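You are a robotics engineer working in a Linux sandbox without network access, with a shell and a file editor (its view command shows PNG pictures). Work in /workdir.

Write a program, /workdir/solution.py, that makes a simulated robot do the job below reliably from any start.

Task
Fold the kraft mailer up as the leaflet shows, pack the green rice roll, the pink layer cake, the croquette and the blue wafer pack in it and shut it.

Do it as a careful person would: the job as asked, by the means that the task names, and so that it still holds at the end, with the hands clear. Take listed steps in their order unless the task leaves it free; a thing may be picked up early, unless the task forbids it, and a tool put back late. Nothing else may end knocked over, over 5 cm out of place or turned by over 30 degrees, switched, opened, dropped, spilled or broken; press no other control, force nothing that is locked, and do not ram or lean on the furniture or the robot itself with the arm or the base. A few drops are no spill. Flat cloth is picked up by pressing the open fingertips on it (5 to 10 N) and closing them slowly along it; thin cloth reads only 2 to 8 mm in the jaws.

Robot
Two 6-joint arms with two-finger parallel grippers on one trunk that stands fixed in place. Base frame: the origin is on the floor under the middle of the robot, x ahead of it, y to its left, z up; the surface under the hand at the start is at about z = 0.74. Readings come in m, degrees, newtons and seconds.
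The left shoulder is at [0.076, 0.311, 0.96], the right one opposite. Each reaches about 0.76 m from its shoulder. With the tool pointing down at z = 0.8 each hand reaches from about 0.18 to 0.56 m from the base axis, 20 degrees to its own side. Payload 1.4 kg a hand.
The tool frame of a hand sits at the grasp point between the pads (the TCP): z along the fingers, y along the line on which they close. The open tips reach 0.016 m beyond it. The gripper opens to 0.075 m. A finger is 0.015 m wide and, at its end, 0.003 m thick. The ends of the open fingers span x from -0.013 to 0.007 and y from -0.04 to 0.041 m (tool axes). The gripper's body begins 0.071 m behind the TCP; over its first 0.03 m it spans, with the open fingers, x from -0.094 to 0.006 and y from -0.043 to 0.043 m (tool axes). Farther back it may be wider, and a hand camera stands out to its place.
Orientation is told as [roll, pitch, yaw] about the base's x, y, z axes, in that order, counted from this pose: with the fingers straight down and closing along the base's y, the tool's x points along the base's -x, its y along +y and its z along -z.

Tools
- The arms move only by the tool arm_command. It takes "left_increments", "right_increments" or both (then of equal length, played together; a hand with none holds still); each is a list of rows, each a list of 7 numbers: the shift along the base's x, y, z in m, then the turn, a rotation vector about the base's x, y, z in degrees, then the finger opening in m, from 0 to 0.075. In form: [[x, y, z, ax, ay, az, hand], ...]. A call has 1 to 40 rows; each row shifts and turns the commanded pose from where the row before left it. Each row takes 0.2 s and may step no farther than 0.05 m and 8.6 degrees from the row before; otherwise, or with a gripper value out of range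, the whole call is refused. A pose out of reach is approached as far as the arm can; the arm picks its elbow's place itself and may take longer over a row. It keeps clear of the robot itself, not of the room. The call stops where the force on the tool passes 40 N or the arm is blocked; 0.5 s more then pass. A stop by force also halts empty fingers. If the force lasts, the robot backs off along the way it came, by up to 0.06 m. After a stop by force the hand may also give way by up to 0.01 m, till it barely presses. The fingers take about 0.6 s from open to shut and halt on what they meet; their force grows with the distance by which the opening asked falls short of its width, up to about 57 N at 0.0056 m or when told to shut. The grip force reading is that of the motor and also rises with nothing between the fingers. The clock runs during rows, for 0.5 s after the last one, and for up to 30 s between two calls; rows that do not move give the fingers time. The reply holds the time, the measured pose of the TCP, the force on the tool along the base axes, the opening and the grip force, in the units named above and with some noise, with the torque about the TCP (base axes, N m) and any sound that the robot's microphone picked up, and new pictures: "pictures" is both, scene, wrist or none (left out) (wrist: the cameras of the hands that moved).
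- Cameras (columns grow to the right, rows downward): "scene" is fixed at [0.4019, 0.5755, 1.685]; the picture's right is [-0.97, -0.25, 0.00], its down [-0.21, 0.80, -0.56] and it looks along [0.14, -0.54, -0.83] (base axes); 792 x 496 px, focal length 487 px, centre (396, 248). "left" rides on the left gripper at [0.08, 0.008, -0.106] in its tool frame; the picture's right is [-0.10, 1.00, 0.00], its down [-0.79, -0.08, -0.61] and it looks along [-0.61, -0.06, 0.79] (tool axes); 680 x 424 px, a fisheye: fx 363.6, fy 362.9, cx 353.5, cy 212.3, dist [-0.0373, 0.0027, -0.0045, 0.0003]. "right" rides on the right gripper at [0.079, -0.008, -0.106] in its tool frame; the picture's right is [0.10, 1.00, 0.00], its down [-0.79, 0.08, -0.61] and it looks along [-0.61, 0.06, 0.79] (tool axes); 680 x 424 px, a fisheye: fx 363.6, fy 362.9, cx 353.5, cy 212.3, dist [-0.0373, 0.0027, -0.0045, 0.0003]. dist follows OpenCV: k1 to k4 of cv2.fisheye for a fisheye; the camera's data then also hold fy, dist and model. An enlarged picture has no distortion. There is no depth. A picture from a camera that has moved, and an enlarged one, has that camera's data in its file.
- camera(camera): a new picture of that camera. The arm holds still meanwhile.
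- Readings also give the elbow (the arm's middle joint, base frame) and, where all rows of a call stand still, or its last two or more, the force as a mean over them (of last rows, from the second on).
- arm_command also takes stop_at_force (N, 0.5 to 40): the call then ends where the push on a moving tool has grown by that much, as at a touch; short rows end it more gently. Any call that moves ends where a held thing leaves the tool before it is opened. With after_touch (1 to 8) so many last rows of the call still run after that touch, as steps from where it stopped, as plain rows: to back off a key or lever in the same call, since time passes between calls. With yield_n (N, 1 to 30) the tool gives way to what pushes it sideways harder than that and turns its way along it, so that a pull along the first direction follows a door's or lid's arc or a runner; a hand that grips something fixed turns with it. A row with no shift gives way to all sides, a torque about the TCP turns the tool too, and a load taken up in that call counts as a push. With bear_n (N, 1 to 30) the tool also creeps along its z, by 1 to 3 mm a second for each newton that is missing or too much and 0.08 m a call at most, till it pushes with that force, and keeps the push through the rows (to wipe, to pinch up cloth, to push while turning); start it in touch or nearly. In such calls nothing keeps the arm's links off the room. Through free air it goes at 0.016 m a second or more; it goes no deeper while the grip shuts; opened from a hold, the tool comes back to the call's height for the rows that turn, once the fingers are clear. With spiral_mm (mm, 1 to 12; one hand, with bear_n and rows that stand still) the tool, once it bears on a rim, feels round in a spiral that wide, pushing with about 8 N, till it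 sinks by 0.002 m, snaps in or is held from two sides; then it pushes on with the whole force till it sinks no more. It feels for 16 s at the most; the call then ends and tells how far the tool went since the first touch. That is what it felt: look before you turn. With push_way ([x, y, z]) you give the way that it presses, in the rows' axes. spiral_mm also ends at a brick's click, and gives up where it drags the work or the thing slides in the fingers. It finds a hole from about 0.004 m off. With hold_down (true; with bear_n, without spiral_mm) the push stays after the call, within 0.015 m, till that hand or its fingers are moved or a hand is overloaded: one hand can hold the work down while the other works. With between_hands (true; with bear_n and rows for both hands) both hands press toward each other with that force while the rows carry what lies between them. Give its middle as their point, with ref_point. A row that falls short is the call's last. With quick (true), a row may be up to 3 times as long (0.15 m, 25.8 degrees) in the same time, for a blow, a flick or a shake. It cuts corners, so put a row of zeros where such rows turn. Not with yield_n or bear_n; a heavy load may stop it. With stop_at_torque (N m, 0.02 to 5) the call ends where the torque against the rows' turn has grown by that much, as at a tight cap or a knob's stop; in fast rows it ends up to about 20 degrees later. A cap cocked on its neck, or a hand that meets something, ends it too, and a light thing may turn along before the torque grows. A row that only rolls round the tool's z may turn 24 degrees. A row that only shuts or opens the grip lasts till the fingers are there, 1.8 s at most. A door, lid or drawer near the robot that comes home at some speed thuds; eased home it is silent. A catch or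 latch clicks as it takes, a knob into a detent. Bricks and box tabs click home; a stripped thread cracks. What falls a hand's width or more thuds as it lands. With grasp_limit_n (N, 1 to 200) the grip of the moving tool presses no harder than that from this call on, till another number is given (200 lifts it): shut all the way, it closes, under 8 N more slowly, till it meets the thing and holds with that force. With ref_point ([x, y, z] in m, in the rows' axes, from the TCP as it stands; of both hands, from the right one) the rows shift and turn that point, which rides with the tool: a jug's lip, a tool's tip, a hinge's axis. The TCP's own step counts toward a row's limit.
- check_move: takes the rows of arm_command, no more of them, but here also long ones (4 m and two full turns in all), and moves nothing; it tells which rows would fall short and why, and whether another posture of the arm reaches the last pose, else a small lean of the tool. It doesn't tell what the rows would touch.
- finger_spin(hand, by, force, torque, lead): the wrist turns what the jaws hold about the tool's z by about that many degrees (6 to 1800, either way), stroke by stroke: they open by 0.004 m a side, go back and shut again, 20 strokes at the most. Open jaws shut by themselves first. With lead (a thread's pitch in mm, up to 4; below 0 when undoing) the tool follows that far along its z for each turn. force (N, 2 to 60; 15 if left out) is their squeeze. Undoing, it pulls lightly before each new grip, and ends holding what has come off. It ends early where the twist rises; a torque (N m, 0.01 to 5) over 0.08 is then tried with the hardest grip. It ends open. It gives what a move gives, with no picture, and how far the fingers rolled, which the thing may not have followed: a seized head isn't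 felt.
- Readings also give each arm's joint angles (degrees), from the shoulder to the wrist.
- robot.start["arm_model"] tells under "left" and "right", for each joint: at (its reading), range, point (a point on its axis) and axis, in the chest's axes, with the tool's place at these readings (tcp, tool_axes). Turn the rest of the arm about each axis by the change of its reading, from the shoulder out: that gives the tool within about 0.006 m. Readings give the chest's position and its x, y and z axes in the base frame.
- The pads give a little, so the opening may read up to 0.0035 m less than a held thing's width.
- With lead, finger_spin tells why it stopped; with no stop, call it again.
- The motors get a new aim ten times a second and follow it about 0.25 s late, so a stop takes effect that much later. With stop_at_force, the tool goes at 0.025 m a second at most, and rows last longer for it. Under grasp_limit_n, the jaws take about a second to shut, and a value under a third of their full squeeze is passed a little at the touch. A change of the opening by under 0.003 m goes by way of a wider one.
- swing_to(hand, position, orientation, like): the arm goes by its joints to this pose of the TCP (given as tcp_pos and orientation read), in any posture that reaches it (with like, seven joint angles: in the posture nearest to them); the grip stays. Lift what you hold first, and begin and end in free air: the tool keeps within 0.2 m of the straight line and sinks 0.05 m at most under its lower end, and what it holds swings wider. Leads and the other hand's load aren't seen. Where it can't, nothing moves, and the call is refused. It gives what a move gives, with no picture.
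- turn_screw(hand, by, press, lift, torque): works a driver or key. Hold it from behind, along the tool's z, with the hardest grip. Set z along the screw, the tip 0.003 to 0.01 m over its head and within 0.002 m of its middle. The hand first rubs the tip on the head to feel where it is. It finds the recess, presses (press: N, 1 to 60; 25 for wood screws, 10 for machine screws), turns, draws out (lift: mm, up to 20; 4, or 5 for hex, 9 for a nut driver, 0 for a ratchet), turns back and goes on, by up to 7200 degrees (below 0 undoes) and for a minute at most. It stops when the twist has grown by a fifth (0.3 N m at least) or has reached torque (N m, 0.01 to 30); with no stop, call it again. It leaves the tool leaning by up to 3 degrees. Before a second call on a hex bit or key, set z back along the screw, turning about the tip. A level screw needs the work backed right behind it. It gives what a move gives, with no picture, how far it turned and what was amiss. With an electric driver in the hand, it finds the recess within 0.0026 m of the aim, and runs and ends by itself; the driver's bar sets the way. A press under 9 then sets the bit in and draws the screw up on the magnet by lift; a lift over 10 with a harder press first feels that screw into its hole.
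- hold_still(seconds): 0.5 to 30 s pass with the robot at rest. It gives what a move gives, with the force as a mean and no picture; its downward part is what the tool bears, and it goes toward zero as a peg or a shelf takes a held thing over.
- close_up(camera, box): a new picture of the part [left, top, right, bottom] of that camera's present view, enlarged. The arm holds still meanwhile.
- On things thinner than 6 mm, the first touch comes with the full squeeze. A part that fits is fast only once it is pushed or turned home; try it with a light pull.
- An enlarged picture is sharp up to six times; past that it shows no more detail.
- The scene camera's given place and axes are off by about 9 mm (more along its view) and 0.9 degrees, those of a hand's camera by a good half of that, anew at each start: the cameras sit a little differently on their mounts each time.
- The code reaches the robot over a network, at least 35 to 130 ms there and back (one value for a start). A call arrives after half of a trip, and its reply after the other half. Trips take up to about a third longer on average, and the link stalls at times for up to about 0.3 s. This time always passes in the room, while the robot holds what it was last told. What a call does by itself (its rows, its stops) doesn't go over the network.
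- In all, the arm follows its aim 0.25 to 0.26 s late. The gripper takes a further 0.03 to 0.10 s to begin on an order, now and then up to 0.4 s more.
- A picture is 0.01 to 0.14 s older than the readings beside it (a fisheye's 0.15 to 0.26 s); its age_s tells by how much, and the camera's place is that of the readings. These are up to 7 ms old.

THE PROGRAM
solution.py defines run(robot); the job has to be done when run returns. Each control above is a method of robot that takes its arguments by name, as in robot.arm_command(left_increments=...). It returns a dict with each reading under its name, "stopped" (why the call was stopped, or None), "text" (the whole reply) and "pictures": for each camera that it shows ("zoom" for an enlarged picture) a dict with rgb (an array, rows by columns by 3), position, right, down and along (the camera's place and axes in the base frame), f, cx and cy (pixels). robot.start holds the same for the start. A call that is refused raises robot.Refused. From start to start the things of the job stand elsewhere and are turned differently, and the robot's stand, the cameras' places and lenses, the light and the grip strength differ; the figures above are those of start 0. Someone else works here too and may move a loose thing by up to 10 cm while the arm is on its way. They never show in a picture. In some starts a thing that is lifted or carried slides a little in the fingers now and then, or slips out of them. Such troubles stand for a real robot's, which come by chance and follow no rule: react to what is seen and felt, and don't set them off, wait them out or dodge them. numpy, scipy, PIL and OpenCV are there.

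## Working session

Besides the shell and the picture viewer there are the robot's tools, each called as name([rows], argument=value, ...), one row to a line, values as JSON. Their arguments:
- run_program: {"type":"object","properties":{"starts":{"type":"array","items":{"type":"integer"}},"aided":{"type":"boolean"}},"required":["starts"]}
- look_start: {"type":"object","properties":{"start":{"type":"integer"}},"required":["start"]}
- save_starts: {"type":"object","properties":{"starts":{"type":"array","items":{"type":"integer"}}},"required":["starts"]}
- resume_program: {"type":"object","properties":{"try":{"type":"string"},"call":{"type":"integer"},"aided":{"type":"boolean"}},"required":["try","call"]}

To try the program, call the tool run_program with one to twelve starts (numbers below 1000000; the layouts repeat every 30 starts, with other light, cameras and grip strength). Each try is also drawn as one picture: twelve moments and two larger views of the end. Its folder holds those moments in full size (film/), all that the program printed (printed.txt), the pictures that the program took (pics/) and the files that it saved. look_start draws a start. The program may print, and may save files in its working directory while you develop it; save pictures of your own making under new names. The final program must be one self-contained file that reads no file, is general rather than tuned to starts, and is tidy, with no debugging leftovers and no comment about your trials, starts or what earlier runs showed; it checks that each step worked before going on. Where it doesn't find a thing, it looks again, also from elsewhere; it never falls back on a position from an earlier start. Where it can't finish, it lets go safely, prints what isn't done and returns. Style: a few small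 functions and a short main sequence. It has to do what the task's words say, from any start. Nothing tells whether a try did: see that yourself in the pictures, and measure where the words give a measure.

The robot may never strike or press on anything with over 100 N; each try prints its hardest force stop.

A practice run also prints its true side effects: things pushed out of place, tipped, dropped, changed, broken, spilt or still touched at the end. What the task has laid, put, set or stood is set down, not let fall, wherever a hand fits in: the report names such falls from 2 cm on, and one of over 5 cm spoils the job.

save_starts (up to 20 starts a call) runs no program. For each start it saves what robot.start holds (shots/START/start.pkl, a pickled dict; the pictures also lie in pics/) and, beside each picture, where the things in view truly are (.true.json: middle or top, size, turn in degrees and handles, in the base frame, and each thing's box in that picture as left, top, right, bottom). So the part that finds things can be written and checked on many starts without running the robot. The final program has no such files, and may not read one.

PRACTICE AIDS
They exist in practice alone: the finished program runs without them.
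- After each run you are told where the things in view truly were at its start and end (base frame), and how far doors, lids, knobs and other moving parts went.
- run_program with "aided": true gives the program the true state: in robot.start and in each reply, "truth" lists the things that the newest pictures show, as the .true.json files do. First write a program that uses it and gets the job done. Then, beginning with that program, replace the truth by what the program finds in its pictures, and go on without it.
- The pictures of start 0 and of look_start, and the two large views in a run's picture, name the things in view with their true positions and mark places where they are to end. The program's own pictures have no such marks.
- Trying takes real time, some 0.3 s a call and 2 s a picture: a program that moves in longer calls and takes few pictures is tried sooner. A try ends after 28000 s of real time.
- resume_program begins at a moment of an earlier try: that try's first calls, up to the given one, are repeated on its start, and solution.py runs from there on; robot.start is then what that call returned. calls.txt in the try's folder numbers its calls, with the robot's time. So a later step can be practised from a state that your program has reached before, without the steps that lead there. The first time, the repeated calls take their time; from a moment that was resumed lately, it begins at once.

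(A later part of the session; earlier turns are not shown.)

```bash
cd /workdir; cat src/c_belief.py src/d_rig.py
```

```text
# ---------------------------------------------------------------- seeing

def warmth(rgb):
    """How much redder than blue each pixel is, and how bright."""
    image = cv2.GaussianBlur(rgb.astype(np.float32), (0, 0), 0.8)
    return (image[..., 0] - image[..., 2]) / (image[..., 0] + image[..., 2] + 40), image.mean(2)


def finger_apex(picture, guess, zoom=4, half=48):
    """The pixel at the very end of the dark finger near the guessed pixel, or None."""
    x0, y0 = int(guess[0] - half), int(guess[1] - half)
    grey = picture['rgb'][y0:y0 + 2 * half + 20, x0:x0 + 2 * half].astype(np.float32).max(2)
    grey = cv2.resize(cv2.GaussianBlur(grey, (0, 0), 0.6), None, fx=zoom, fy=zoom, interpolation=cv2.INTER_CUBIC)
    level = 0.6 * np.percentile(grey, 3) + 0.4 * np.percentile(grey, 70)
    for _ in range(2):
        dark = cv2.morphologyEx((grey < level).astype(np.uint8), cv2.MORPH_OPEN, np.ones((2 * zoom, 2 * zoom)))
        n, labels, stats, _ = cv2.connectedComponentsWithStats(dark)
        blobs = [k for k in range(1, n) if 6 * zoom < stats[k, 1] < len(grey) - 12 * zoom
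                 and stats[k, 1] + stats[k, 3] == len(grey)]
        if not blobs:
            return None
        ys, xs = np.nonzero(labels == max(blobs, key=lambda k: stats[k, 4]))
        top = ys.min()
        x = xs[ys < top + 3 * zoom].mean()
        beyond = grey[top - 6 * zoom:top - 3 * zoom, max(0, int(x) - 4 * zoom):int(x) + 4 * zoom]
        level = 0.5 * (grey[top + 6 * zoom, int(x)] + np.median(beyond))
    return np.array([x0 + (x + 0.5) / zoom, y0 + top / zoom])


class Belief:
    """One Kalman filter for the errors of both arms and all cameras, and for the mailer's place and creases.

    Each joint has a fixed error, one that drifts as it turns, and play that trails its last motion.
    A posture is an array of two rows: the joints' readings, and the side (-1 to 1) their play is on.
    """
    FIXED = {'left': slice(0, 6), 'right': slice(24, 30)}
    DRIFT = {'left': slice(6, 12), 'right': slice(30, 36)}
    PLAY = {'left': slice(12, 18), 'right': slice(36, 42)}
    MOUNT = {'left': slice(18, 24), 'right': slice(42, 48), 'scene': slice(48, 54)}
    CARD = slice(54, 57 + len(CREASES))
    DRIFT_SD = np.radians([0.5, 0.4, 0.4, 0.5, 0.5, 0.5])

    def __init__(self, chains):
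        self.chains = chains
        self.x = np.zeros(self.CARD.stop)
        sd = np.full(len(self.x), 1e-3)
        for hand in HANDS:
            sd[self.FIXED[hand]] = np.radians([1.0, 1.5, 1.5, 2.0, 2.0, 2.0])
            sd[self.DRIFT[hand]] = self.DRIFT_SD
            self.x[self.PLAY[hand]], sd[self.PLAY[hand]] = np.radians(0.2), np.radians(0.15)
            sd[self.MOUNT[hand]] = [0.005] * 3 + [0.009] * 3
        sd[self.MOUNT['scene']] = [0.01] * 3 + [0.014] * 3
        self.P = np.diag(sd ** 2)
        self.seen_from = {}

    def card(self, x=None):
        return Card((self.x if x is None else x)[self.CARD])

    def index(self, crease):
        return self.CARD.start + 3 + CREASES.index(crease)

    def loosen(self, mm, degrees):
        """The mailer may have been shifted and turned by about so much."""
        k = np.arange(3) + self.CARD.start
        self.P[k, k] += np.array([mm / 1000, mm / 1000, np.radians(degrees)]) ** 2

    def expect(self, crease, degrees, give):
        k = self.index(crease)
        self.x[k], self.P[k], self.P[:, k] = np.radians(degrees), 0.0, 0.0
        self.P[k, k] = np.radians(give) ** 2

    def doubt(self, crease):
        return np.degrees(np.sqrt(self.P[self.index(crease), self.index(crease)]))

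    def kept(self, hand, q):
        """How much of each joint's changing error still holds at q."""
        moved = np.abs(q - self.seen_from.get(hand, q))
        return np.exp(-0.5 * (moved / 0.9) ** 2 - moved / 6.0)

    def advance(self, hand, q):
        keep, k = 0.995 * self.kept(hand, q), self.DRIFT[hand]
        self.x[k] *= keep
        self.P[k] *= keep[:, None]
        self.P[:, k] *= keep
        self.P[k, k] += np.diag(self.DRIFT_SD ** 2 * (1 - keep ** 2))
        self.seen_from[hand] = q

    def joint_error(self, hand, posture, x=None):
        x = self.x if x is None else x
        return x[self.FIXED[hand]] + self.kept(hand, posture[0]) * x[self.DRIFT[hand]] - posture[1] * x[self.PLAY[hand]]

    def correction(self, hand, posture, x=None):
        """The rigid motion that takes the hand from where it is read to where it truly is."""
        p0, R0, _, _ = self.chains[hand].forward(posture[0])
        p1, R1, _, _ = self.chains[hand].forward(posture[0] + self.joint_error(hand, posture, x))
        R = R1 @ R0.T
        return R, p1 - R @ p0

    def camera(self, picture, x=None):
        """The picture with its camera's true pose, and how that pose changes with the state."""
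        x = self.x if x is None else x
        name, posture = picture['camera'], picture.get('posture')
        axes = np.array([picture['right'], picture['down'], picture['along']]).T
        mount = x[self.MOUNT[name]]
        position, axes = picture['position'] + axes @ mount[:3], axes @ turn(mount[3:])
        J = np.zeros((6, len(x)))
        if name in HANDS:
            R, t = self.correction(name, posture, x)
            position, axes = R @ position + t, R @ axes
            J[:, self.FIXED[name]] = J[:, self.DRIFT[name]] = self.chains[name].jacobian(posture[0], position)
            J[:, self.PLAY[name]] = -J[:, self.FIXED[name]] * posture[1]
        J[:, self.MOUNT[name]] = np.kron(np.eye(2), axes)
        return dict(picture, position=position, right=axes[:, 0], down=axes[:, 1], along=axes[:, 2]), J

    def calibrate_mount(self, picture, tcp, tool, opening):
        """Find the hand camera's place on the gripper from both fingertips in its picture."""
        k = self.MOUNT[picture['camera']]
        tips = tcp + np.array([[0.0055, s * (opening / 2 + 0.0016), 0.0155] for s in (-1, 1)]) @ tool.T
        axes = np.array([picture['right'], picture['down'], picture['along']]).T

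        def pixels(mount):
            right, down, along = (axes @ turn(mount[3:])).T
            return project(dict(picture, position=picture['position'] + axes @ mount[:3],
                                right=right, down=down, along=along), tips).ravel()

        found = [finger_apex(picture, guess) for guess in pixels(self.x[k]).reshape(2, 2)]
        if found[0] is None or found[1] is None:
            return False
        x, J = self.x, np.zeros((4, len(self.x)))
        for _ in range(3):
            J[:, k] = np.array([pixels(x[k] + d) - pixels(x[k]) for d in 1e-5 * np.eye(6)]).T / 1e-5
            surprise = np.ravel(found) - pixels(x[k]) + J @ (x - self.x)
            S = J @ self.P @ J.T + 0.4 ** 2 * np.eye(4)
            gain = self.P @ J.T @ np.linalg.inv(S)
            x = self.x + gain @ surprise
        if surprise @ np.linalg.solve(S, surprise) > 25:
            return False
        self.x, self.P = x, self.P - gain @ J @ self.P
        return True

    def outline(self, picture, x):
        """The mailer's outline in a picture: pixels, outward normals, and their rates of change with the state."""
        cam, Jcam = self.camera(picture, x)
        card = self.card(x)
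        points, out, faces = card.rim()
        sight = unit(points - cam['position'])
        away = unit(np.cross(sight, np.cross(out, faces)))
        away *= np.sign(np.sum(away * out, 1))[:, None]
        points = points + HALF_CARD * faces * np.sign(np.sum(away * faces, 1))[:, None]
        pixels = project(cam, points)
        height, width = picture['rgb'].shape[:2]
        keep = (np.abs(pixels - [width / 2, height / 2]) < [width / 2 - 3, height / 2 - 3]).all(1)
        keep &= sight @ cam['along'] > 0.3
        for gap in (0.001, 0.003):
            keep &= card.hit(cam['position'], unit(points + gap * away - cam['position']))[0] < 0
        points, pixels, away, panels = points[keep], pixels[keep], away[keep], RIM_PANEL[keep]
        rate = np.stack([project(cam, points + d) - pixels for d in 1e-5 * np.eye(3)], -1) / 1e-5
        along = unit(np.einsum('nij,nj->ni', rate, np.cross(out, faces)[keep]))
        normal = along[:, ::-1] * [1, -1]
        normal *= np.sign(np.einsum('ni,nij,nj->n', normal, rate, away))[:, None]
        G = np.einsum('ni,nij->nj', normal, rate)
        J = -np.hstack([G, np.cross(points - cam['position'], G)]) @ Jcam
        J[:, self.CARD] = np.einsum('nkj,nj->nk', card.motion(points, panels), G)
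        return pixels, normal, J, panels

    def update(self, picture):
        """Fit the state to the card's edges in a picture. Returns how many edge points agreed."""
        if picture['camera'] in HANDS:
            self.advance(picture['camera'], picture['posture'][0])
        warm, light = warmth(picture['rgb'])
        x, spread = self.x, self.P
        information = np.linalg.inv(self.P)
        for tolerance in (6.0, 4.0, 2.5, 1.5, 1.0, 0.8):
            pixels, normal, J, panels = self.outline(picture, x)
            if len(pixels) < 10:
                return 0
            reach = np.minimum(2.5 * np.sqrt(np.einsum('ni,ij,nj->n', J, spread, J)) + 2 * tolerance, 70)
            steps = np.arange(-int(reach.max()) - 5, int(reach.max()) + 5.5, 0.5)
            line = pixels[:, None] + steps[None, :, None] * normal[:, None]
            w, lit = sample(warm, line), sample(light, line) > 45
            edge = (w[:, 6:-10] - w[:, 10:-6]) * (lit[:, :-16] & lit[:, 16:] & (w[:, :-16] > 0.09) & (w[:, 16:] < 0.02))
            steps = steps[8:-8]
            edge *= np.abs(steps) <= reach[:, None]
            peak = (edge[:, 1:-1] >= edge[:, :-2]) & (edge[:, 1:-1] > edge[:, 2:]) & (edge[:, 1:-1] > 0.04)
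            nearest = np.where(peak, np.abs(steps[1:-1]), np.inf).argmin(1) + 1
            ok = peak.any(1)
            if ok.sum() < 10:
                return 0
            offset, Jk = steps[nearest][ok], J[ok]
            step = np.zeros_like(x)
            for scale in np.geomspace(max(np.median(np.abs(offset)), tolerance), tolerance, 6):
                weight = 1 / (1 + ((offset - Jk @ step) / scale) ** 2) ** 2 / (1.5 * scale) ** 2
                spread = np.linalg.inv(information + (Jk.T * weight) @ Jk)
                step = spread @ (Jk.T @ (weight * offset) - information @ (x - self.x))
            x = x + step
        self.x, self.P = x, (spread + spread.T) / 2
        self.trace = (pixels, pixels[ok] + offset[:, None] * normal[ok], np.abs(offset - Jk @ step) < 2)
        return int(np.sum(np.abs(offset - Jk @ step) < 2))


# ---------------------------------------------------------------- moving

class Hand:
    """One arm's readings and the pose that it was last told."""
    LAG = np.radians([0.18, 0.45, 0.42, 0.35, 0.22, 0.22])
    STIFFNESS = np.array([80.0, 80.0, 80.0, 40.0, 12.0, 15.0])
    push = np.zeros(3)

    def __init__(self, name, belief, reply):
        self.name, self.belief, self.chain = name, belief, belief.chains[name]
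        self.sense = np.zeros(6)
        self.read(reply)
        self.told_opening = float(np.clip(self.opening, 0, 0.075))
        self.settle()

    def read(self, reply):
        self.q = np.radians(reply[self.name + '_joint angles'])[Chain.JOINTS]
        self.tcp = np.array(reply[self.name + '_tcp_pos'])
        self.tool = Rotation.from_euler('xyz', reply[self.name + '_orientation'], degrees=True).as_matrix() @ DOWN
        self.force = np.array(reply[self.name + '_wrist_force'])
        self.opening = reply[self.name + '_gripper_width']

    def settle(self):
        """Take it that the arm has been told to stay where it is."""
        self.told, self.push = (self.tcp, self.tool), np.zeros(3)
        self.aim = self.pose()
        self.aim_q = self.q + self.belief.joint_error(self.name, self.posture())

    def posture(self):
        return np.array([self.q, self.sense])

    def pose(self):
        """Where the point between the fingertips truly is, and the tool's axes."""
        R, t = self.belief.correction(self.name, self.posture())
        return R @ (self.tcp + TIP * self.tool[:, 2]) + t, R @ self.tool

    def within_reach(self, tip, R):
        """These axes, leaned towards the shoulder as far as the arm needs to reach tip with a bent elbow."""
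        q = self.aim_q
        across = np.cross(UP, self.chain.points[1] - tip)
        for lean in range(0, 60, 3):
            q, miss = self.chain.inverse(tip - TIP * (spin(across, lean) @ R)[:, 2], spin(across, lean) @ R, q)
            points = self.chain.forward(q)[2]
            if miss < 1e-3 and np.linalg.norm(points[3] - points[1]) < 0.475:
                return spin(across, lean) @ R
        return R

    def steer(self, tip, R, push):
        """The TCP pose to ask for so that the fingertips truly come to tip and push there with a force."""
        q, miss = self.chain.inverse(tip - TIP * R[:, 2], R, self.aim_q)
        self.sense = np.clip(self.sense + (q - self.aim_q) / np.radians(0.25), -1, 1)
        self.aim, self.aim_q, self.miss, self.push = (tip, R), q, miss, push
        lean = push @ self.chain.jacobian(q, tip)[:3] / self.STIFFNESS
        q = q - self.belief.joint_error(self.name, np.array([q, self.sense])) + self.sense * self.LAG + lean
        return self.chain.forward(np.clip(q, *self.chain.limits.T))[:2]


class Rig:
    """The robot, moved by where its fingertips are truly to go."""
    clicks = 0

    def __init__(self, robot):
        self.robot = robot
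        start = robot.start
        self.belief = Belief({h: Chain(start['arm_model'][h], np.array(start['chest position'])) for h in HANDS})
        self.hands = {h: Hand(h, self.belief, start) for h in HANDS}

    def take(self, reply):
        for hand in self.hands.values():
            hand.read(reply)
        self.reply = reply
        self.clicks += sum(line.count('click') for line in reply['text'].split('\n') if line.startswith('heard'))
        return reply

    def picture(self, camera):
        picture = dict(self.robot.camera(camera=camera)['pictures'][camera], camera=camera)
        if camera in HANDS:
            picture['posture'] = self.hands[camera].posture()
        return picture

    def move(self, paths, speed=0.03, turning=7.5, rest=0, **options):
        """Lead each named hand through its list of (tip, axes, opening); None keeps what it had.

        The lists are played together. speed and turning are the most for one row.
        """
        rows = {name: [] for name in paths}
        for k in range(max(len(path) for path in paths.values())):
            legs, count = {}, 1
            for name, path in paths.items():
                hand = self.hands[name]
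                tip, R, opening, push = (*path[min(k, len(path) - 1)], np.zeros(3))[:4]
                tip, R = hand.aim[0] if tip is None else tip, hand.aim[1] if R is None else R
                opening = hand.told_opening if opening is None else opening
                swing = rotvec(R @ hand.aim[1].T)
                shift = tip - TIP * R[:, 2] - hand.aim[0] + TIP * hand.aim[1][:, 2]
                count = max(count, np.linalg.norm(shift) / speed, np.degrees(np.linalg.norm(swing)) / turning,
                            np.linalg.norm(push - hand.push) / 5.0)
                legs[name] = (*hand.aim, hand.told_opening, hand.push, tip, swing, opening, push)
            count = int(np.ceil(count - 1e-6))
            for name, (tip0, R0, opening0, push0, tip, swing, opening, push) in legs.items():
                hand = self.hands[name]
                for s in np.arange(1, count + 1) / count:
                    p, R = hand.steer(tip0 + s * (tip - tip0), turn(s * swing) @ R0, push0 + s * (push - push0))
                    shift, angle = p - hand.told[0], np.degrees(rotvec(R @ hand.told[1].T))
                    cut = min(1.0, 0.049 / (np.linalg.norm(shift) + 1e-9), 8.5 / (np.linalg.norm(angle) + 1e-9))
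                    hand.told = (hand.told[0] + cut * shift, turn(np.radians(cut * angle)) @ hand.told[1])
                    hand.told_opening = float(np.clip(opening0 + s * (opening - opening0), 0, 0.075))
                    rows[name].append([*map(float, cut * shift), *map(float, cut * angle), hand.told_opening])
        for name in paths:
            rows[name] += [[0.0] * 6 + [self.hands[name].told_opening]] * rest
        for first in range(0, len(next(iter(rows.values()))), 40):
            chunk = {name + '_increments': rows[name][first:first + 40] for name in paths}
            reply = self.take(self.robot.arm_command(**chunk, pictures='none', **options))
            if reply['stopped'] or 'out of reach' in reply['text']:
                for name in HANDS if reply['stopped'] else paths:
                    self.hands[name].settle()
                return False
        return True



    def travel(self, goals):
        """Go straight through free air to a (tip, axes, opening) each, turning the way that the joints allow."""
        paths = {}
        for name, (tip, R, opening) in goals.items():
            hand = self.hands[name]
            q = hand.chain.inverse(tip - TIP * R[:, 2], R, hand.chain.zero)[0]
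            count = 1 + int(np.abs(q - hand.aim_q).max() / np.radians(60))
            paths[name] = [(hand.aim[0] + s * (tip - hand.aim[0]), hand.chain.forward(hand.aim_q + s * (q - hand.aim_q))[1],
                            opening) for s in np.arange(1, count) / count] + [(tip, R, opening)]
        return self.move(paths, speed=0.045)
```

```bash
cd /workdir; cat src/e_find.py src/f_flat.py src/g_walls.py
```

```text
# ---------------------------------------------------------------- finding things

CELL = 0.004
GRID = np.stack(np.meshgrid(np.arange(0.1, 0.85, CELL), np.arange(-0.72, 0.66, CELL), TABLE, indexing='ij'), -1)[:, :, 0]


def from_above(cam, image, z=TABLE):
    """A picture laid out on the grid of the table, zero where it does not reach."""
    points = GRID + UP * (z - TABLE)
    return sample(image, project(cam, points)) * (unit(points - cam['position']) @ cam['along'] > 0.4)


def blank_rings():
    """A band just inside and one just outside the flat blank's outline, centred on the base panel."""
    size = int(0.32 / CELL)
    mask = np.zeros((2 * size + 1, 2 * size + 1), np.uint8)
    for _, _, _, outline in PANELS.values():
        cv2.fillPoly(mask, [np.round(np.array(outline)[:, ::-1] / 1000 / CELL + size).astype(np.int32)], 1)
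    disc = cv2.getStructuringElement(cv2.MORPH_ELLIPSE, (11, 11))
    return (mask - cv2.erode(mask, disc)).astype(np.float32), (cv2.dilate(mask, disc) - mask).astype(np.float32)


def find_blank(belief, pictures):
    """The place at which the flat blank best fits all pictures, and how well (0 to 1 for each picture)."""
    maps = []
    for picture in pictures:
        cam, (warm, light) = belief.camera(picture)[0], warmth(picture['rgb'])
        maps.append([from_above(cam, (test & (light > 50)).astype(np.float32)) for test in (warm > 0.09, warm < -0.01)])
    rings, best = blank_rings(), (0.0, None)
    size = len(rings[0])
    for yaw in range(-180, 180, 4):
        warp = cv2.getRotationMatrix2D((size // 2, size // 2), yaw, 1.0)
        inner, outer = (cv2.warpAffine(ring, warp, (size, size)) / ring.sum() for ring in rings)
        total = 0.0
        for kraft, blue in maps:
            fit = (cv2.filter2D(kraft, -1, inner - 0.5 * outer, borderType=cv2.BORDER_CONSTANT)
                   + cv2.filter2D(blue, -1, outer - inner, borderType=cv2.BORDER_CONSTANT)) / 2
            total = total + cv2.dilate(fit, np.ones((7, 7))) + 0.2 * fit
        if total.max() > best[0]:
            best = (total.max(), [*GRID[np.unravel_index(total.argmax(), total.shape)][:2], np.radians(yaw)])
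    return best[1], best[0] / 1.2 / len(pictures)


def free_table(belief, pictures):
    """The x of the table's near edge, and the y at which the room round the blank ends to the right and left."""
    card = belief.card()
    flat = np.clip(((GRID - card.origin) @ card.axes)[..., :2] * 2000 + 600, 0, 1199).astype(int)
    blank = (PANEL_MAP[flat[..., 1], flat[..., 0]] >= 0).astype(np.uint8)
    near, around = (cv2.dilate(blank, np.ones((n, n))) > 0 for n in (7, 21))
    table, taken = np.zeros(blank.shape, bool), np.zeros(blank.shape, np.uint8)
    for picture in pictures:
        cam = belief.camera(picture)[0]
        warm, light = (from_above(cam, image) for image in warmth(picture['rgb']))
        bare = around & ~near & (warm < -0.01) & (light > 70)
        if bare.sum() > 50:
            lit = light > 0.65 * np.median(light[bare])
            table |= lit & (warm < 0.6 * np.median(warm[bare]))
            taken |= lit & (warm > 0.4 * np.median(warm[bare])) & ~near
    x, y = GRID[..., 0], GRID[..., 1]
    rows = cv2.erode((table & (np.abs(y) < 0.45)).astype(np.uint8), np.ones((7, 7))).sum(1) > 10
    edge = x[rows.argmax(), 0] - 3 * CELL
    taken = (cv2.morphologyEx(taken, cv2.MORPH_OPEN, np.ones((4, 4))) > 0) & (x > edge + 0.03) & (x < 0.62)
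    middle = card.at(*HUB, 0)[1]
    return edge, y[taken & (y < middle)].max(initial=-0.4), y[taken & (y > middle)].min(initial=0.4)


# ---------------------------------------------------------------- the flat blank

def survey(rig, middle, calibrate=False):
    """Look at the flat blank from above with both hands and the scene camera."""
    rig.move({name: [(np.array([0.38, 0.5 * middle + side * 0.27, 0.97]), tool_axes(UP, side * LEFT), 0.075)]
              for name, side in SIDE.items()}, speed=0.045, rest=1)
    pictures = [rig.picture(camera) for camera in (*HANDS, 'scene')]
    belief = rig.belief
    for picture, hand in zip(pictures, rig.hands.values()):
        if calibrate:
            belief.calibrate_mount(picture, hand.tcp, hand.tool, hand.opening)
    place, fit = find_blank(belief, pictures)
    belief.x[belief.CARD][:3] = place
    belief.loosen(12, 3)
    agreed = [belief.update(picture) for picture in pictures]
    print('   survey', fit, agreed)
    return pictures


def drag(rig, shift, angle, force=10.0):
    """Press on the blank with both hands, and slide and turn it under them."""
    hub = rig.belief.card().at(*HUB, 1.6)
    shift, angle = shift / 0.72, angle / 0.66
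    above, landing, slide = {}, {}, {}
    for name, side in SIDE.items():
        way = np.array([hub + s * shift + spin(UP, (s - 0.5) * angle) @ LEFT * side * 0.085
                        for s in np.linspace(0, 1, 5)])
        way = np.vstack([way, way[-1] + 0.016 * unit(way[-1] - way[-2])])
        axes = [rig.hands[name].within_reach(p, tool_axes(leaning(side * LEFT, 10), -AHEAD)) for p in way]
        above[name] = [(way[0] + UP * z, axes[0], 0.0) for z in (0.05, 0.012)]
        landing[name] = [(way[0] - UP * 0.006, None, None)]
        slide[name] = [(way[0], None, None, -force * UP)] + [
            (p, R, None, force * (0.42 * ahead - UP)) for p, R, ahead in zip(way, axes, unit(np.gradient(way, axis=0)))]
    rig.move(above, speed=0.045)
    rig.move(landing, speed=0.004)
    rig.move(slide, speed=0.015)
    rig.move({name: [(hand.pose()[0], None, None), (hand.pose()[0] + UP * 0.05, None, None)]
              for name, hand in rig.hands.items()})


def lay_out(rig):
    """Bring the blank between the trays, with its front wall to the right and its lid to the left."""
    edge, right, left = free_table(rig.belief, survey(rig, 0.0, calibrate=True))
    middle = (max(right, min(left - 0.6, -0.3)) + min(left, max(right + 0.6, 0.3))) / 2
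    print('   table', round(edge, 3), round(right, 3), round(left, 3), round(middle, 3))
    for _ in range(12):
        card = rig.belief.card()
        angle = wrap(-card.yaw)
        shift = np.array([max(0.38, edge + 0.1), middle - 0.03 * (abs(angle) < 50), TABLE]) - card.at(*HUB, 0)
        print('   off', 1000 * shift, round(angle, 1), rig.robot.seen.get('kraft mailer', {}).get('centre'), card.origin * 1000)
        if abs(angle) < 7 and np.linalg.norm(shift) < 0.02:
            return
        most = 50 if np.linalg.norm(shift) < 0.06 else 15
        drag(rig, shift * min(1.0, 0.09 / np.linalg.norm(shift)), np.clip(angle, -most, most))
        survey(rig, middle)
    raise Failed('the blank could not be slid into place')


# ---------------------------------------------------------------- front and back wall

class Hinge:
    """Places and directions about a crease whose flap points `out` when flat and `up` when folded square."""

    def __init__(self, point, out, up=UP):
        self.point, self.out, self.up = point, out, up

    def way(self, degrees):
        return self.out * np.cos(np.radians(degrees)) + self.up * np.sin(np.radians(degrees))

    def at(self, degrees, lever, behind=0.0):
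        """The place so many mm from the crease along a flap at this angle, and so many behind the flap."""
        return self.point + (lever * self.way(degrees) + behind * self.way(degrees - 90)) / 1000


def look(rig, *cameras):
    return sum(rig.belief.update(rig.picture(camera)) for camera in cameras)


def press_on(rig, name, point, axes, force):
    """Set a hand's shut fingertips down on a point and keep them pressing there."""
    wrist = -axes[:, 2]
    rig.move({name: [(point + UP * 0.1, axes, 0.0), (point + UP * 0.012, None, None)]}, speed=0.045)
    rig.move({name: [(point - UP * 0.006, None, None)]}, speed=0.004)
    rig.move({name: [(point, None, None, -force * UP)]})


def lift_off(rig, name, height=0.1):
    tip = rig.hands[name].pose()[0]
    rig.move({name: [(tip, None, None), (tip + UP * height, None, None)]}, speed=0.04)


def scoop(rig, name, hinge, length, angle):
    """Catch the edge of a flap that lies flat with one finger's pad, and raise the flap by an angle."""
    hand, gap, force = rig.hands[name], 0.04, 10.0

    def pad(point, lean, push=np.zeros(3)):
        axes = tool_axes(leaning(hinge.out, lean), np.cross(UP, hinge.out) * SIDE[name])
        return point - hinge.way(-lean) * gap / 2, axes, gap, push

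    def beside(off, z, forward=0.0, down=0.0):
        return pad(hinge.at(0, length + off, -z), 5, -forward * hinge.out - down * UP)

    rig.move({name: [beside(12, 80), beside(12, 12)]}, speed=0.045)
    for attempt in range(8):
        rig.move({name: [beside(8, 10), beside(8, 5), beside(8, 1), beside(8, -1, 0, 2), beside(6, -1, 2, 4),
                         beside(2, -1, 4, 4), beside(-2, -1, 5, 4), beside(-2, -1, 7, 4), beside(0, -1, force, 4)]})
        before = hand.pose()[0]
        rig.move({name: [beside(0, 4, force), beside(0, 9, force)]})
        flown = (before - hand.pose()[0]) @ hinge.out
        print('   scoop', attempt, round(1000 * flown))
        if flown < 0.01:
            break
    first = np.degrees(10 / length)
    rig.move({name: [pad(hinge.at(first, length), 35, -force * hinge.out)]
              + [pad(hinge.at(a, length - 15), 38, hinge.way(a + 90) * 150 / length - 2 * hinge.out)
                 for a in np.linspace(2 * first, angle, 5)]}, speed=0.02)
    rig.move({name: [pad(hinge.at(angle - 15, length - 15), 38), pad(hinge.at(angle - 20, length + 25), 38)]})


def sweep(rig, name, hinge, stations):
    """Push a wall round its crease with the shut fingers, through stations of angle, lever and lean."""
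    path = []
    for a, b in zip(stations, stations[1:]):
        for angle, lever, lean in np.linspace(a, b, 2 + int(abs(b[0] - a[0]) / 10))[bool(path):]:
            axes = tool_axes(leaning(hinge.out, lean), np.cross(UP, hinge.out) * SIDE[name])
            push = hinge.way(angle + 90) * np.interp(angle, [20, 60, 135, 165], [0, 130, 190, 600]) / lever
            path.append((hinge.at(angle, lever, 3), axes, 0.0, push))
    rig.move({name: path}, speed=0.025)


class Hold:
    """One hand's pinch on a panel, by which it bends that panel's creases and holds or moves the whole box.

    The point and the directions of the wrist and of the hand camera are given in the flat blank.
    """

    def __init__(self, rig, name, panel, point, wrist, camera, clear=70):
        self.rig, self.name, self.panel, self.clear = rig, name, panel, clear
        self.point, self.wrist, self.camera = np.r_[point, 0.0][:3], unit([*wrist, 0]), unit([*camera, 0])

    def pose(self, card, off=0.0):
        R = card.R[NAMES.index(self.panel)]
        return card.on(self.panel, *(self.point + off * self.wrist)), tool_axes(R @ self.wrist, R @ self.camera)

    def take(self):
        card = self.rig.belief.card()
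        self.rig.travel({self.name: (*self.pose(card, self.clear), 0.04)})
        self.rig.move({self.name: [(*self.pose(card), 0.04)]}, speed=0.02)
        self.shut()

    def shut(self):
        self.rig.move({self.name: [(None, None, 0.02), (None, None, 0.01), (None, None, 0.0)]}, rest=2)

    def lead(self, end, lift=0.0, force=3.0):
        """Move the hand as its panel moves when the mailer goes over to another state."""
        belief, k = self.rig.belief, NAMES.index(self.panel)
        cards = [Card(state) for state in np.linspace(belief.x[belief.CARD], end, 7)]
        tip, axes = self.rig.hands[self.name].aim
        tip, axes = (tip - cards[0].t[k]) @ cards[0].R[k], cards[0].R[k].T @ axes
        path = [(card.R[k] @ tip + card.t[k], card.R[k] @ axes, 0.0, -force * UP) for card in cards]
        lifted = [(tip + UP * lift, axes, 0.0) for tip, axes, _, _ in path] if lift else path[1:-1]
        self.rig.move({self.name: lifted + path[-1:]}, speed=0.02, turning=6)

    def bend(self, angles, force=3.0):
        belief = self.rig.belief
        end = belief.x.copy()
        end[[belief.index(crease) for crease in angles]] = np.radians(list(angles.values()))
        self.lead(end[belief.CARD], force=force)
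        for crease, angle in angles.items():
            belief.expect(crease, angle, 3)
        belief.loosen(3, 1.5)

    def carry(self, x, y, yaw):
        belief = self.rig.belief
        end = belief.x[belief.CARD].copy()
        end[:3] = x, y, end[2] + np.radians(wrap(yaw - np.degrees(end[2])))
        self.lead(end, lift=0.012)
        belief.x[belief.CARD] = end
        belief.loosen(5, 3)

    def roll(self, degrees, force=3.0):
        """Tip the box by so much about its edge on this hand's side."""
        card = self.rig.belief.card()
        (tip, axes), edge = self.rig.hands[self.name].aim, card.at(-SIDE[self.name] * 92, 0, 0)
        R = spin(card.way(0, -SIDE[self.name]), degrees)
        self.rig.move({self.name: [(edge + R @ (tip - edge), R @ axes, 0.0, -force * UP)]}, turning=4)

    def release(self):
        tip, axes = self.rig.hands[self.name].aim
        self.rig.move({self.name: [(None, None, width) for width in (0.004, 0.008, 0.014, 0.022, 0.03)]
                       + [(tip - (self.clear + 10) / 1000 * axes[:, 2], None, None)]})
        self.rig.belief.loosen(3, 1.5)


def front_hold(rig, name):
    u = -SIDE[name]
    return Hold(rig, name, 'front', (u * 66, -100), (u * 0.47, -1), (u, 0))


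def flatten_front(rig, name, force):
    """With the outer finger of the hand that pinches it, press the front wall nearly flat and let it rise again."""
    card, gap = rig.belief.card(), 0.04
    hinge = Hinge(card.at(-SIDE[name] * 66, -58, 0.8), card.way(0, -1))
    axes = tool_axes(slanted(card, name, 27, 25), card.way(-SIDE[name], 0))
    across = axes[:, 1] * np.sign(axes[:, 1] @ card.way(0, 1)) * gap / 2

    def pad(angle, push):
        return hinge.at(angle, 48, 2) + across, axes, gap, push * hinge.way(angle + 90)

    rig.move({name: [pad(88, 0), pad(100, 2), pad(115, 3), pad(130, 4), pad(145, 8), pad(155, force - 2), pad(163, force)]},
             speed=0.015, rest=1)
    see(rig, name, False); line(rig, name, 'front', 'front ear L', 'front ear R')
    rig.move({name: [pad(145, 4), pad(130, 0), pad(115, 0), pad(100, 0), pad(90, 0), pad(80, 0), pad(70, 0)]})
    rig.belief.expect('front', 88, 6)
    for side in 'LR':
        rig.belief.expect('front ear ' + side, -28, 12)
    rig.belief.loosen(3, 1.5)
```

```bash
cd /workdir; cat src/h_sides.py src/j_lid.py; cat dev.py chk.py; cat solution.py; cat mont.py hist.py
```

```text
# ---------------------------------------------------------------- ears and side walls

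LETTER = {'left': 'L', 'right': 'R'}


def slanted(card, name, outward, forward):
    """The direction that leans from the vertical to the hand's own side and to the box's front by these angles."""
    return unit(UP + np.tan(np.radians(outward)) * card.way(-SIDE[name], 0) + np.tan(np.radians(forward)) * card.way(0, -1))


def fold_ear(rig, name, wall, most=168):
    """Sweep the ear on this hand's side of the front or back wall round, nearly flat against that wall."""
    card, back = rig.belief.card(), wall == 'back'
    own, ear = card.way(-SIDE[name], 0), f'{wall} ear {LETTER[name]}'
    hinge = Hinge(card.on(wall, -SIDE[name] * 89.4, 84 if back else -84), own, card.R[NAMES.index(wall)][:, 2])
    axes = tool_axes(slanted(card, name, *((42, 22) if back else (25, -8))), own + 0.45 * back * card.way(0, 1))
    first = card.angle[ear]
    rig.move({name: [(hinge.at(first, 110, 12) + UP * 0.06, axes, 0.0), (hinge.at(first, 85, 12), None, None),
                     (hinge.at(first, 42, 10), None, None)]}, speed=0.04)
    rig.move({name: [(hinge.at(a, 40, 5) - UP * np.interp(a, [70, 130], [0, 0.012 * back]), None, None, 2.5 * hinge.way(a + 90))
                     for a in np.linspace(first, most, 11)[1:]]}, speed=0.02)
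    see(rig, name, False); line(rig, name, ear, wall)
    rig.move({name: [(hinge.at(a, 40, 5), None, None) for a in range(most - 20, 45, -20)]
              + [(hinge.at(30, 90) + UP * 0.05, None, None)]})
    rig.belief.expect(ear, 85, 10)


def side_path(card, name):
    """The open hand's way round a side wall: its inner finger raises the flap and rolls the inner wall down."""
    own, front, u = card.way(-SIDE[name], 0), card.way(0, -1), -SIDE[name]
    foot, top = Hinge(card.at(u * 91.7, -15, 0.8), own), Hinge(card.at(u * 88.5, -15, 62.8), UP, -own)

    def pose(hinge, angle, lever, outward, forward, gap, force):
        axes = spin(np.cross(UP, own), outward) @ tool_axes(leaning(front, forward), front)
        across = axes[:, 1] * np.sign(axes[:, 1] @ own)
        return hinge.at(angle, lever, 2) + across * gap / 2000, axes, gap / 1000, force * hinge.way(angle + 90)

    return [pose(foot, 8, 145, 35, 0, 0, 0), pose(foot, 7, 105, 40, 0, 0, 0), pose(foot, 30, 110, 45, 5, 0, 1),
            pose(foot, 50, 113, 45, 10, 0, 1), pose(foot, 70, 114, 35, 20, 25, 1), pose(foot, 90, 114, 25, 25, 50, 1),
            pose(top, 30, 52, 25, 25, 55, 2), pose(top, 60, 52, 25, 25, 60, 2), pose(top, 90, 52, 25, 25, 62, 2),
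            pose(top, 120, 52, 18, 25, 55, 2), pose(top, 150, 52, 8, 25, 34, 1), pose(top, 175, 50, 0, 25, 14, 0)]


def roll_side(rig, name, holder):
    """Raise the side wall on this hand's side, roll its inner wall down and press its tabs home."""
    belief, hand, L = rig.belief, rig.hands[name], LETTER[name]
    path = side_path(belief.card(), name)
    rig.move({name: [(path[0][0] + UP * 0.08, *path[0][1:3]), path[0]]}, speed=0.04)
    holder.roll(9)
    rig.move({name: [path[1]]})
    holder.roll(-9, 8)
    rig.clicks = 0
    rig.move({name: path[2:]}, speed=0.015)
    for crease in ('outer ', 'top ', 'inner '):
        belief.expect(crease + L, 90, 0.5)
    belief.loosen(4, 1.5)
    tip = path[-1][0]
    for squeeze, push in ((28, 13), (40, 16), (40, 20), (55, 24)):
        rig.move({name: [(tip, None, 0.0)]}, grasp_limit_n=squeeze, rest=2)
        if hand.opening < 0.009:
            rig.move({name: [(tip, None, 0.0)]}, grasp_limit_n=0.75 * push, rest=1)
            rig.move({name: [(tip - UP * 0.003, None, 0.0, -push * UP)]}, rest=2)
        see(rig, name, False); line(rig, name, 'outer ' + L, 'top ' + L, 'inner ' + L, 'back', 'front', 'front ear ' + L, 'back ear ' + L, tag='w%.1f' % (1000 * hand.opening))  #D
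        if rig.clicks >= 2:
            rig.move({name: [(tip, None, 0.0)]}, grasp_limit_n=200, rest=2)
            return side_hold(rig, name)
    raise Failed(f'the tabs of the {name} wall did not click home')


def side_hold(rig, name):
    u = -SIDE[name]
    return Hold(rig, name, 'outer ' + LETTER[name], (u * 124, -12, 2.5), (u, -0.55), (0, -1))


# ---------------------------------------------------------------- the lid

def follow(rig, angles, poses, speed=0.02):
    """Take creases to new angles, with each hand posed by a function of the card."""
    belief = rig.belief
    end = belief.x.copy()
    end[[belief.index(crease) for crease in angles]] = np.radians(list(angles.values()))
    count = 2 + int(np.abs(end - belief.x).max() / np.radians(10))
    cards = [Card(state) for state in np.linspace(belief.x[belief.CARD], end[belief.CARD], count)[1:]]
    rig.move({name: [pose(card) for card in cards] for name, pose in poses.items()}, speed=speed, turning=6)
    for crease, angle in angles.items():
        belief.expect(crease, angle, 4)
    belief.loosen(3, 1.5)


def lid_hold(rig):
    return Hold(rig, 'right', 'lid', (53, 196, 0.8), (1.43, 1), (-1, 1.43))


def wing_hinge(card):
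    lid = card.R[NAMES.index('lid')]
    return Hinge(card.on('lid', 83.3, 196), lid[:, 0], lid[:, 2])


def wing_path(card, hold):
    """The open hand's way round the right wing: one finger folds it flat, the other backs the lid."""
    hinge, axes = wing_hinge(card), hold.pose(card)[1]
    stations = ((-15, 75, 20), (-20, 34, 20), (0, 32, 20), (30, 32, 32), (60, 32, 43), (90, 32, 45), (110, 32, 38),
                (130, 32, 27), (150, 31, 16), (170, 30, 6))
    return [(hinge.at(angle, lever, 2) - hinge.up * gap / 2000, axes, gap / 1000,
             np.interp(angle, [0, 90, 150], [0, 3, 0]) * hinge.way(angle + 90)) for angle, lever, gap in stations]


def fingertip(panel, point, axes, force):
    """A pose function for shut fingertips that push on the outer face of a panel."""
    k = NAMES.index(panel)
    return lambda card: (card.on(panel, *point), axes, 0.0, force * card.R[k][:, 2])
"""loads the parts of the program into one namespace"""
import glob as _g
for _f in sorted(_g.glob('/workdir/src/*.py')):
    exec(compile(open(_f).read(),_f,'exec'),globals())
np.set_printoptions(precision=1,suppress=True,linewidth=220)
def tag(r,name,key=None):
    p=dict(r['pictures'][key or name],camera=name)
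    if name in HANDS: p['q']=np.radians(r[name+'_joint angles'])[Chain.JOINTS]
    return p
def toolR(o): return Rotation.from_euler('xyz',o,degrees=True).as_matrix()@DOWN
def overlay(bel,pic,trace=True):
    im=pic['rgb'].copy(); cam,_=bel.camera(pic); card=bel.card()
    P,_,_=card.rim(); d=P-cam['position']; L=np.linalg.norm(d,axis=1)
    vis=card.hit(cam['position'],d/L[:,None])[1]>L-0.003
    for a in project(cam,P[vis&(d@cam['along']>0.02)]): cv2.circle(im,(int(a[0]),int(a[1])),1,(255,0,0),-1)
    if trace and getattr(bel,'trace',None) is not None:
        for a,g in zip(*bel.trace[1:]): cv2.circle(im,(int(a[0]),int(a[1])),1,(0,255,0) if g else (255,255,0),-1)
    return im
import pickle,os,time
from PIL import Image
class Proxy:
    """counts calls, keeps replies and the truth, saves the state for resuming"""
    def __init__(s,robot): s.r=robot; s.start=robot.start; s.n=0; s.truth={}; s.seen={}; s.Refused=robot.Refused; s.rig=None; s.note(robot.start)
    def note(s,r):
        if r.get('pictures') and r.get('truth'):
            s.seen={t['name'].replace('kraft mailer ',''):t for t in r['truth']}; s.truth.update(s.seen)
    def __getattr__(s,k):
        if k.startswith('__'): raise AttributeError(k)
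        def f(**kw):
            r=getattr(s.r,k)(**kw); s.n+=1; s.note(r)
            os.makedirs('rec',exist_ok=True); pickle.dump(dict(r,call=k,kw=kw),open(f'rec/{s.n:04d}.pkl','wb'))
            odd=[l for l in r['text'].split('\n') if not l.startswith(('stops so far','clock','left_','right_','left joints','right joints','chest'))]
            if k not in('camera','close_up') and (odd or r['stopped']): print('  !',s.n,r['stopped'] or '',' | '.join(odd)[:330])
            return r
        return f
def checkpoint(rig,name=''):
    px=rig.robot; rig.robot=None; os.makedirs('ck',exist_ok=True)
    pickle.dump((rig,px.n,px.truth),open(f'ck/{px.n}.pkl','wb')); rig.robot=px
    if name: print('== ck',px.n,name,'t=%.0f'%rig.reply['clock'])
def begin(robot,resume=None):
    px=Proxy(robot)
    if resume:
        rig,px.n,px.truth=pickle.load(open(_g.glob(f'/workdir/runs/{resume[0]:03d}_*/ck/{resume[1]}.pkl')[0],'rb')); rig.robot=px
        return rig
    return Rig(px)
def short(n): return ''.join(w[0] for w in n.split())
TRUE={'front wall':'front','back wall':'back','lid':'lid','tuck flap':'tuck'}
for _s,_S in (('left','L'),('right','R')):
    for _a,_b in (('front ear','front ear'),('back ear','back ear'),('outer wall','outer'),('wall top','top'),('inner wall','inner'),('lid wing','wing')): TRUE[f'{_s} {_a}']=f'{_b} {_S}'
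def ang(rig):
    s=rig.robot.seen; m=s.get('kraft mailer',{})
    print('    T',m.get('centre'),m.get('yaw'),m.get('tilt'),{TRUE[n]:t['now'] for n,t in s.items() if 'now' in t and abs(t['now'])>0.5})
def adopt(rig,place=False):
    """copy the true crease angles (and place) into the belief"""
    b=rig.belief
    for n,t in rig.robot.seen.items():
        if 'now' in t: b.expect(TRUE[n],t['now'],0.3)
def hold(card,yaw,*tilts):
    """tool down with the camera towards azimuth yaw of the box frame, then tilted about box axes"""
    R=spin(UP,yaw-180)@DOWN
    for ax,d in tilts: R=spin({'u':[1,0,0],'v':[0,1,0],'z':UP}[ax],d)@R
    return card.axes@R
def say(rig,h,tag=''):
    H=rig.hands[h]; c=rig.belief.card(); p,R=H.pose()
    print(rig.robot.n,tag,h[0],'tip',c.local(p),'aim',c.local(H.aim[0]),'rot',np.degrees(rotvec(R@H.aim[1].T))@c.axes,'F',H.force@c.axes,'w %.1f'%(1000*H.opening),'MISS %.3f'%H.miss if getattr(H,'miss',0)>1e-3 else '')
def see(rig,cam,use=True):
    p=rig.picture(cam); rig.belief.trace=None
    if use=='truth': adopt(rig)
    n=rig.belief.update(p) if use else 0
    os.makedirs('ov',exist_ok=True); Image.fromarray(overlay(rig.belief,p)).save(f'ov/{rig.robot.n:04d}_{cam}.png'); checkpoint(rig)
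    return p
def quickstart(robot):
    rig=begin(robot); b=rig.belief; m=rig.robot.truth['kraft mailer']
    b.x[54:57]=[*m['centre'][:2],np.radians(m['yaw'])]; b.loosen(1,0.3)
    b.update(dict(robot.start['pictures']['scene'],camera='scene'))
    rig.move({h:[(np.array([0.36,s*0.16,0.9]),spin(UP,-s*35)@DOWN,0.075)] for h,s in (('left',1),('right',-1))},rest=1)
    for h in HANDS:
        p=rig.picture(h); H=rig.hands[h]
        print(h,b.calibrate_mount(p,H.tcp,H.tool,H.opening),b.update(p))
    return rig
def zoom(rig,h,side=0,half=30):
    H=rig.hands[h]; x=353.5+side*(H.opening/2+0.0016)/0.142*363+(-6 if h=='left' else 6); y=170
    return rig.robot.close_up(camera=h,box=[int(x-half*1.6),int(y-half),int(x+half*1.6),int(y+half)])
def retruth(rig,cam):
    """look, and put the card where the truth says (mm rounding only)"""
    see(rig,cam,False); adopt(rig); ang(rig)
def line(rig,h,*names,tag=''):
    H=rig.hands[h]; c=rig.belief.card(); p,R=H.pose(); s=rig.robot.seen; inv={v:k for k,v in TRUE.items()}; m=s.get('kraft mailer',{})
    print(rig.robot.n,tag,c.local(p),'F',(H.force@c.axes).round(),[s.get(inv[n],{}).get('now') for n in names],m.get('centre'),m.get('yaw'))
def reach(rig,h,tip,R):
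    H=rig.hands[h]; q,m=H.chain.inverse(tip-TIP*R[:,2],R,H.aim_q); _,_,P,_=H.chain.forward(q)
    return 'miss %.3f q %s wrist-dist %.3f'%(m,np.degrees(q).round(),np.linalg.norm(P[3]-P[1]))
_move=Rig.move
def _ckmove(self,*a,**k):
    if isinstance(self.robot,Proxy) and hasattr(self,'reply'): checkpoint(self)
    return _move(self,*a,**k)
Rig.move=_ckmove
_picture=Rig.picture
def _ckpicture(self,*a,**k):
    if isinstance(self.robot,Proxy) and hasattr(self,'reply'): checkpoint(self)
    return _picture(self,*a,**k)
Rig.picture=_ckpicture
def est(rig): c=rig.belief.card(); print('    E',c.origin[:2]*1000,round(c.yaw,1),{k:round(v) for k,v in c.angle.items() if abs(v)>2})
def park(rig,name): rig.travel({name:(np.array([0.36,SIDE[name]*0.25,0.95]),tool_axes(UP,SIDE[name]*LEFT),0.075)})
"""offline clearance and reach checks (development only)"""
from dev import *
from tools import start
S0=start(15)
CH={h:Chain(S0['arm_model'][h],np.array(S0['chest position'])) for h in HANDS}
def grid(step=3):
    P,K=[],[]
    us=np.arange(-222,223,step); vs=np.arange(-120,293,step)
    for u in us:
        for v in vs:
            k=PANEL_MAP[int((v+300)*2),int((u+300)*2)]
            if k>=0: P.append((u/1000,v/1000,0)); K.append(k)
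    r=rim_samples(3.0)
    return np.vstack([P,r[0]]),np.r_[K,r[2]]
GP,GK=grid()
def mk(x=0.39,y=0.0,yaw=-90,**a):
    ang=[a.get(n.replace(' ','_'),a.get(n[:-2].replace(' ','_') if n[-2]==' ' else n,0)) for n in CREASES]
    return Card(np.r_[x,y,np.radians(yaw),np.radians(ang)])
def cloud(c): return np.einsum('nij,nj->ni',c.R[GK],GP)+c.t[GK]
def box(p,lo,hi):
    d=np.maximum(np.array(lo)-p,p-np.array(hi)); return np.where(d.max(1)>0,np.linalg.norm(np.maximum(d,0),axis=1),d.max(1))
def sdf(P,tip,R,w):
    """mm from the points to the hand's parts"""
    p=(P-tip)@R*1000; p[:,2]*=-1; x,y,h=p.T; w=w*1000
    t=np.interp(h,[0,25,45,65],[3,6.5,14,20]); xb=np.interp(h,[0,25,45,62],[-7,-32,-62,-93]); ay=np.abs(y)-w/2
    d=np.stack([-h,h-72,x-7,(xb-x)*0.65,-ay,ay-t],1); f=np.where(d.max(1)>0,np.linalg.norm(np.maximum(d,0),axis=1),d.max(1))
    return dict(finger=f,palm=box(p,(-94,-45,72),(6,45,117)),body=box(p,(-78,-34,117),(-10,34,230)),cam=box(p,(50,-25,108),(112,25,155)))
def lowest(tip,R,w):
    pts=[(x,y,-h) for x in(-94,6) for y in(-45,45) for h in(72,117)]+[(x,y,-h) for x in(50,112) for y in(-25,25) for h in(108,155)]+[(-93,s*(w*500+20),-62) for s in(-1,1)]
    return 1000*((np.array(pts)/1000@R.T+tip)[:,2].min()-TABLE)
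def clear(c,tip,R,w,skip=(),P=None):
    P=cloud(c) if P is None else P; D=sdf(P,tip,R,w); best=(lowest(tip,R,w),'table','')
    for part,d in D.items():
        if part=='finger': d=np.where(np.isin(GK,[NAMES.index(s) for s in skip]),99,d)
        i=d.argmin()
        if d[i]<best[0]: best=(d[i],NAMES[GK[i]],part)
    return best
def ik(h,tip,R,q=None):
    ch=CH[h]; q,m=ch.inverse(tip-TIP*R[:,2],R,ch.zero if q is None else q); P=ch.forward(q)[2]
    return q,m,np.linalg.norm(P[3]-P[1]),P[4]
def rep(h,c,tip,R,w,skip=(),q=None):
    q,m,d,wr=ik(h,tip,R,q); cl=clear(c,tip,R,w,skip)
    return 'clear %.0f %s/%s | miss %.3f q %s reach %.3f wrist %s'%(*cl,m,np.degrees(q).round().astype(int),d,(wr*1000).round().astype(int))
def handpts(tip,R,w):
    P=[]
    for lo,hi in (((-94,-45,72),(6,45,117)),((-78,-34,117),(-10,34,230)),((50,-25,108),(112,25,155))):
        P.append(np.stack(np.meshgrid(*[np.linspace(a,b,7) for a,b in zip(lo,hi)]),-1).reshape(-1,3))
    for h in np.linspace(0,62,8):
        for x in np.linspace(np.interp(h,[0,25,45,62],[-7,-32,-62,-93]),7,5):
            for s in(-1,1): P.append([[x,s*(w*500+np.interp(h,[0,25,45,65],[3,6.5,14,20])),h]])
    return tip+(np.vstack(P)*[1,1,-1]/1000)@R.T
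def apart(a,b):
    return min(min(d.min() for d in sdf(handpts(*p[:3]),*q[:3]).values()) for p,q in((a,b),(b,a)))
if __name__=='__main__':
    ch=CH['right']; p,R,P,A=ch.forward(ch.zero); print(((P-p)@R*1000).round(),np.degrees(ch.limits).round())
import sys
sys.path.insert(0,'/workdir')
from dev import *
def run(robot):
    rig=begin(robot,(65,190)); b=rig.belief
    def show(t,h='right',cam='scene'): see(rig,cam,False); line(rig,h,'lid','tuck','wing L','wing R','back','front',tag=t)
    h=lid_hold(rig); card=b.card(); hand=rig.hands['right']
    B=tool_axes(slanted(card,'left',25,28),card.way(-1,0))
    rig.travel({'left':(card.at(-130,-30,210),B,0.0)}); see(rig,'left'); see(rig,'right'); est(rig); card=b.card()
    k=NAMES.index('lid'); tip,axes=hand.aim; tip,axes=(tip-card.t[k])@card.R[k],card.R[k].T@axes
    keep=lambda c:(c.R[k]@tip+c.t[k],c.R[k]@axes,0.0)
    tuck=fingertip('tuck',(-20,268,-4),B,3)
    rig.move({'left':[(card.on('tuck',-20,268,-35),B,0.0),(card.on('tuck',-20,268,-10),B,0.0)]})
    follow(rig,{'tuck':60},{'left':tuck}); show('60','left')
    follow(rig,{'tuck':118},{'left':tuck}); show('118','left')
    follow(rig,{'lid':70},{'left':tuck,'right':keep}); show('70','left'); show('70','left','left')
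    card=b.card()
    rig.move({'left':[(card.on('tuck',-20,264,-25),None,None),(card.at(-20,-85,135),None,None)]}); b.expect('tuck',100,1); show('L off','left')
    checkpoint(rig,'tuck in')
#!/usr/bin/env python3
import sys,glob,os
from tools import *
# usage: mont.py run(or 'last') pattern cols scale [from to]
run=sys.argv[1]
if run=='last': run=sorted(glob.glob('/workdir/runs/*'))[-1]
elif not os.path.isdir(run): run=sorted(glob.glob(f'/workdir/runs/{int(run):03d}_*'))[-1]
fs=sorted(sum([glob.glob(f'{run}/pics/*{p}*.png') if not p.startswith('@') else glob.glob(f'{run}/{p[1:]}*.png') for p in sys.argv[2].split(',')],[]))
if len(sys.argv)>5: fs=fs[int(sys.argv[5]):int(sys.argv[6])]
print(run,[os.path.basename(f)[:-4] for f in fs])
montage([np.array(Image.open(f).convert('RGB')) for f in fs],int(sys.argv[3]),'/workdir/tmp/v.png',float(sys.argv[4]),[os.path.basename(f)[:-4] for f in fs])
import pickle,glob,sys
from dev import TRUE
run=sys.argv[1]; names=sys.argv[2].split(',')
d=sorted(glob.glob('runs/*'))[-1] if run=='last' else sorted(glob.glob(f'runs/{int(run):03d}_*'))[-1]
for f in sorted(glob.glob(d+'/rec/*.pkl')):
    r=pickle.load(open(f,'rb'))
    if r['call']=='camera' and r.get('truth'):
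        t={TRUE.get(x['name'].replace('kraft mailer ',''),x['name']):x for x in r['truth']}
        m=t.get('kraft mailer',{})
        print(f[-8:-4],r['kw']['camera'][0],m.get('centre'),m.get('yaw'),m.get('tilt'),[t.get(n,{}).get('now') for n in names])
```

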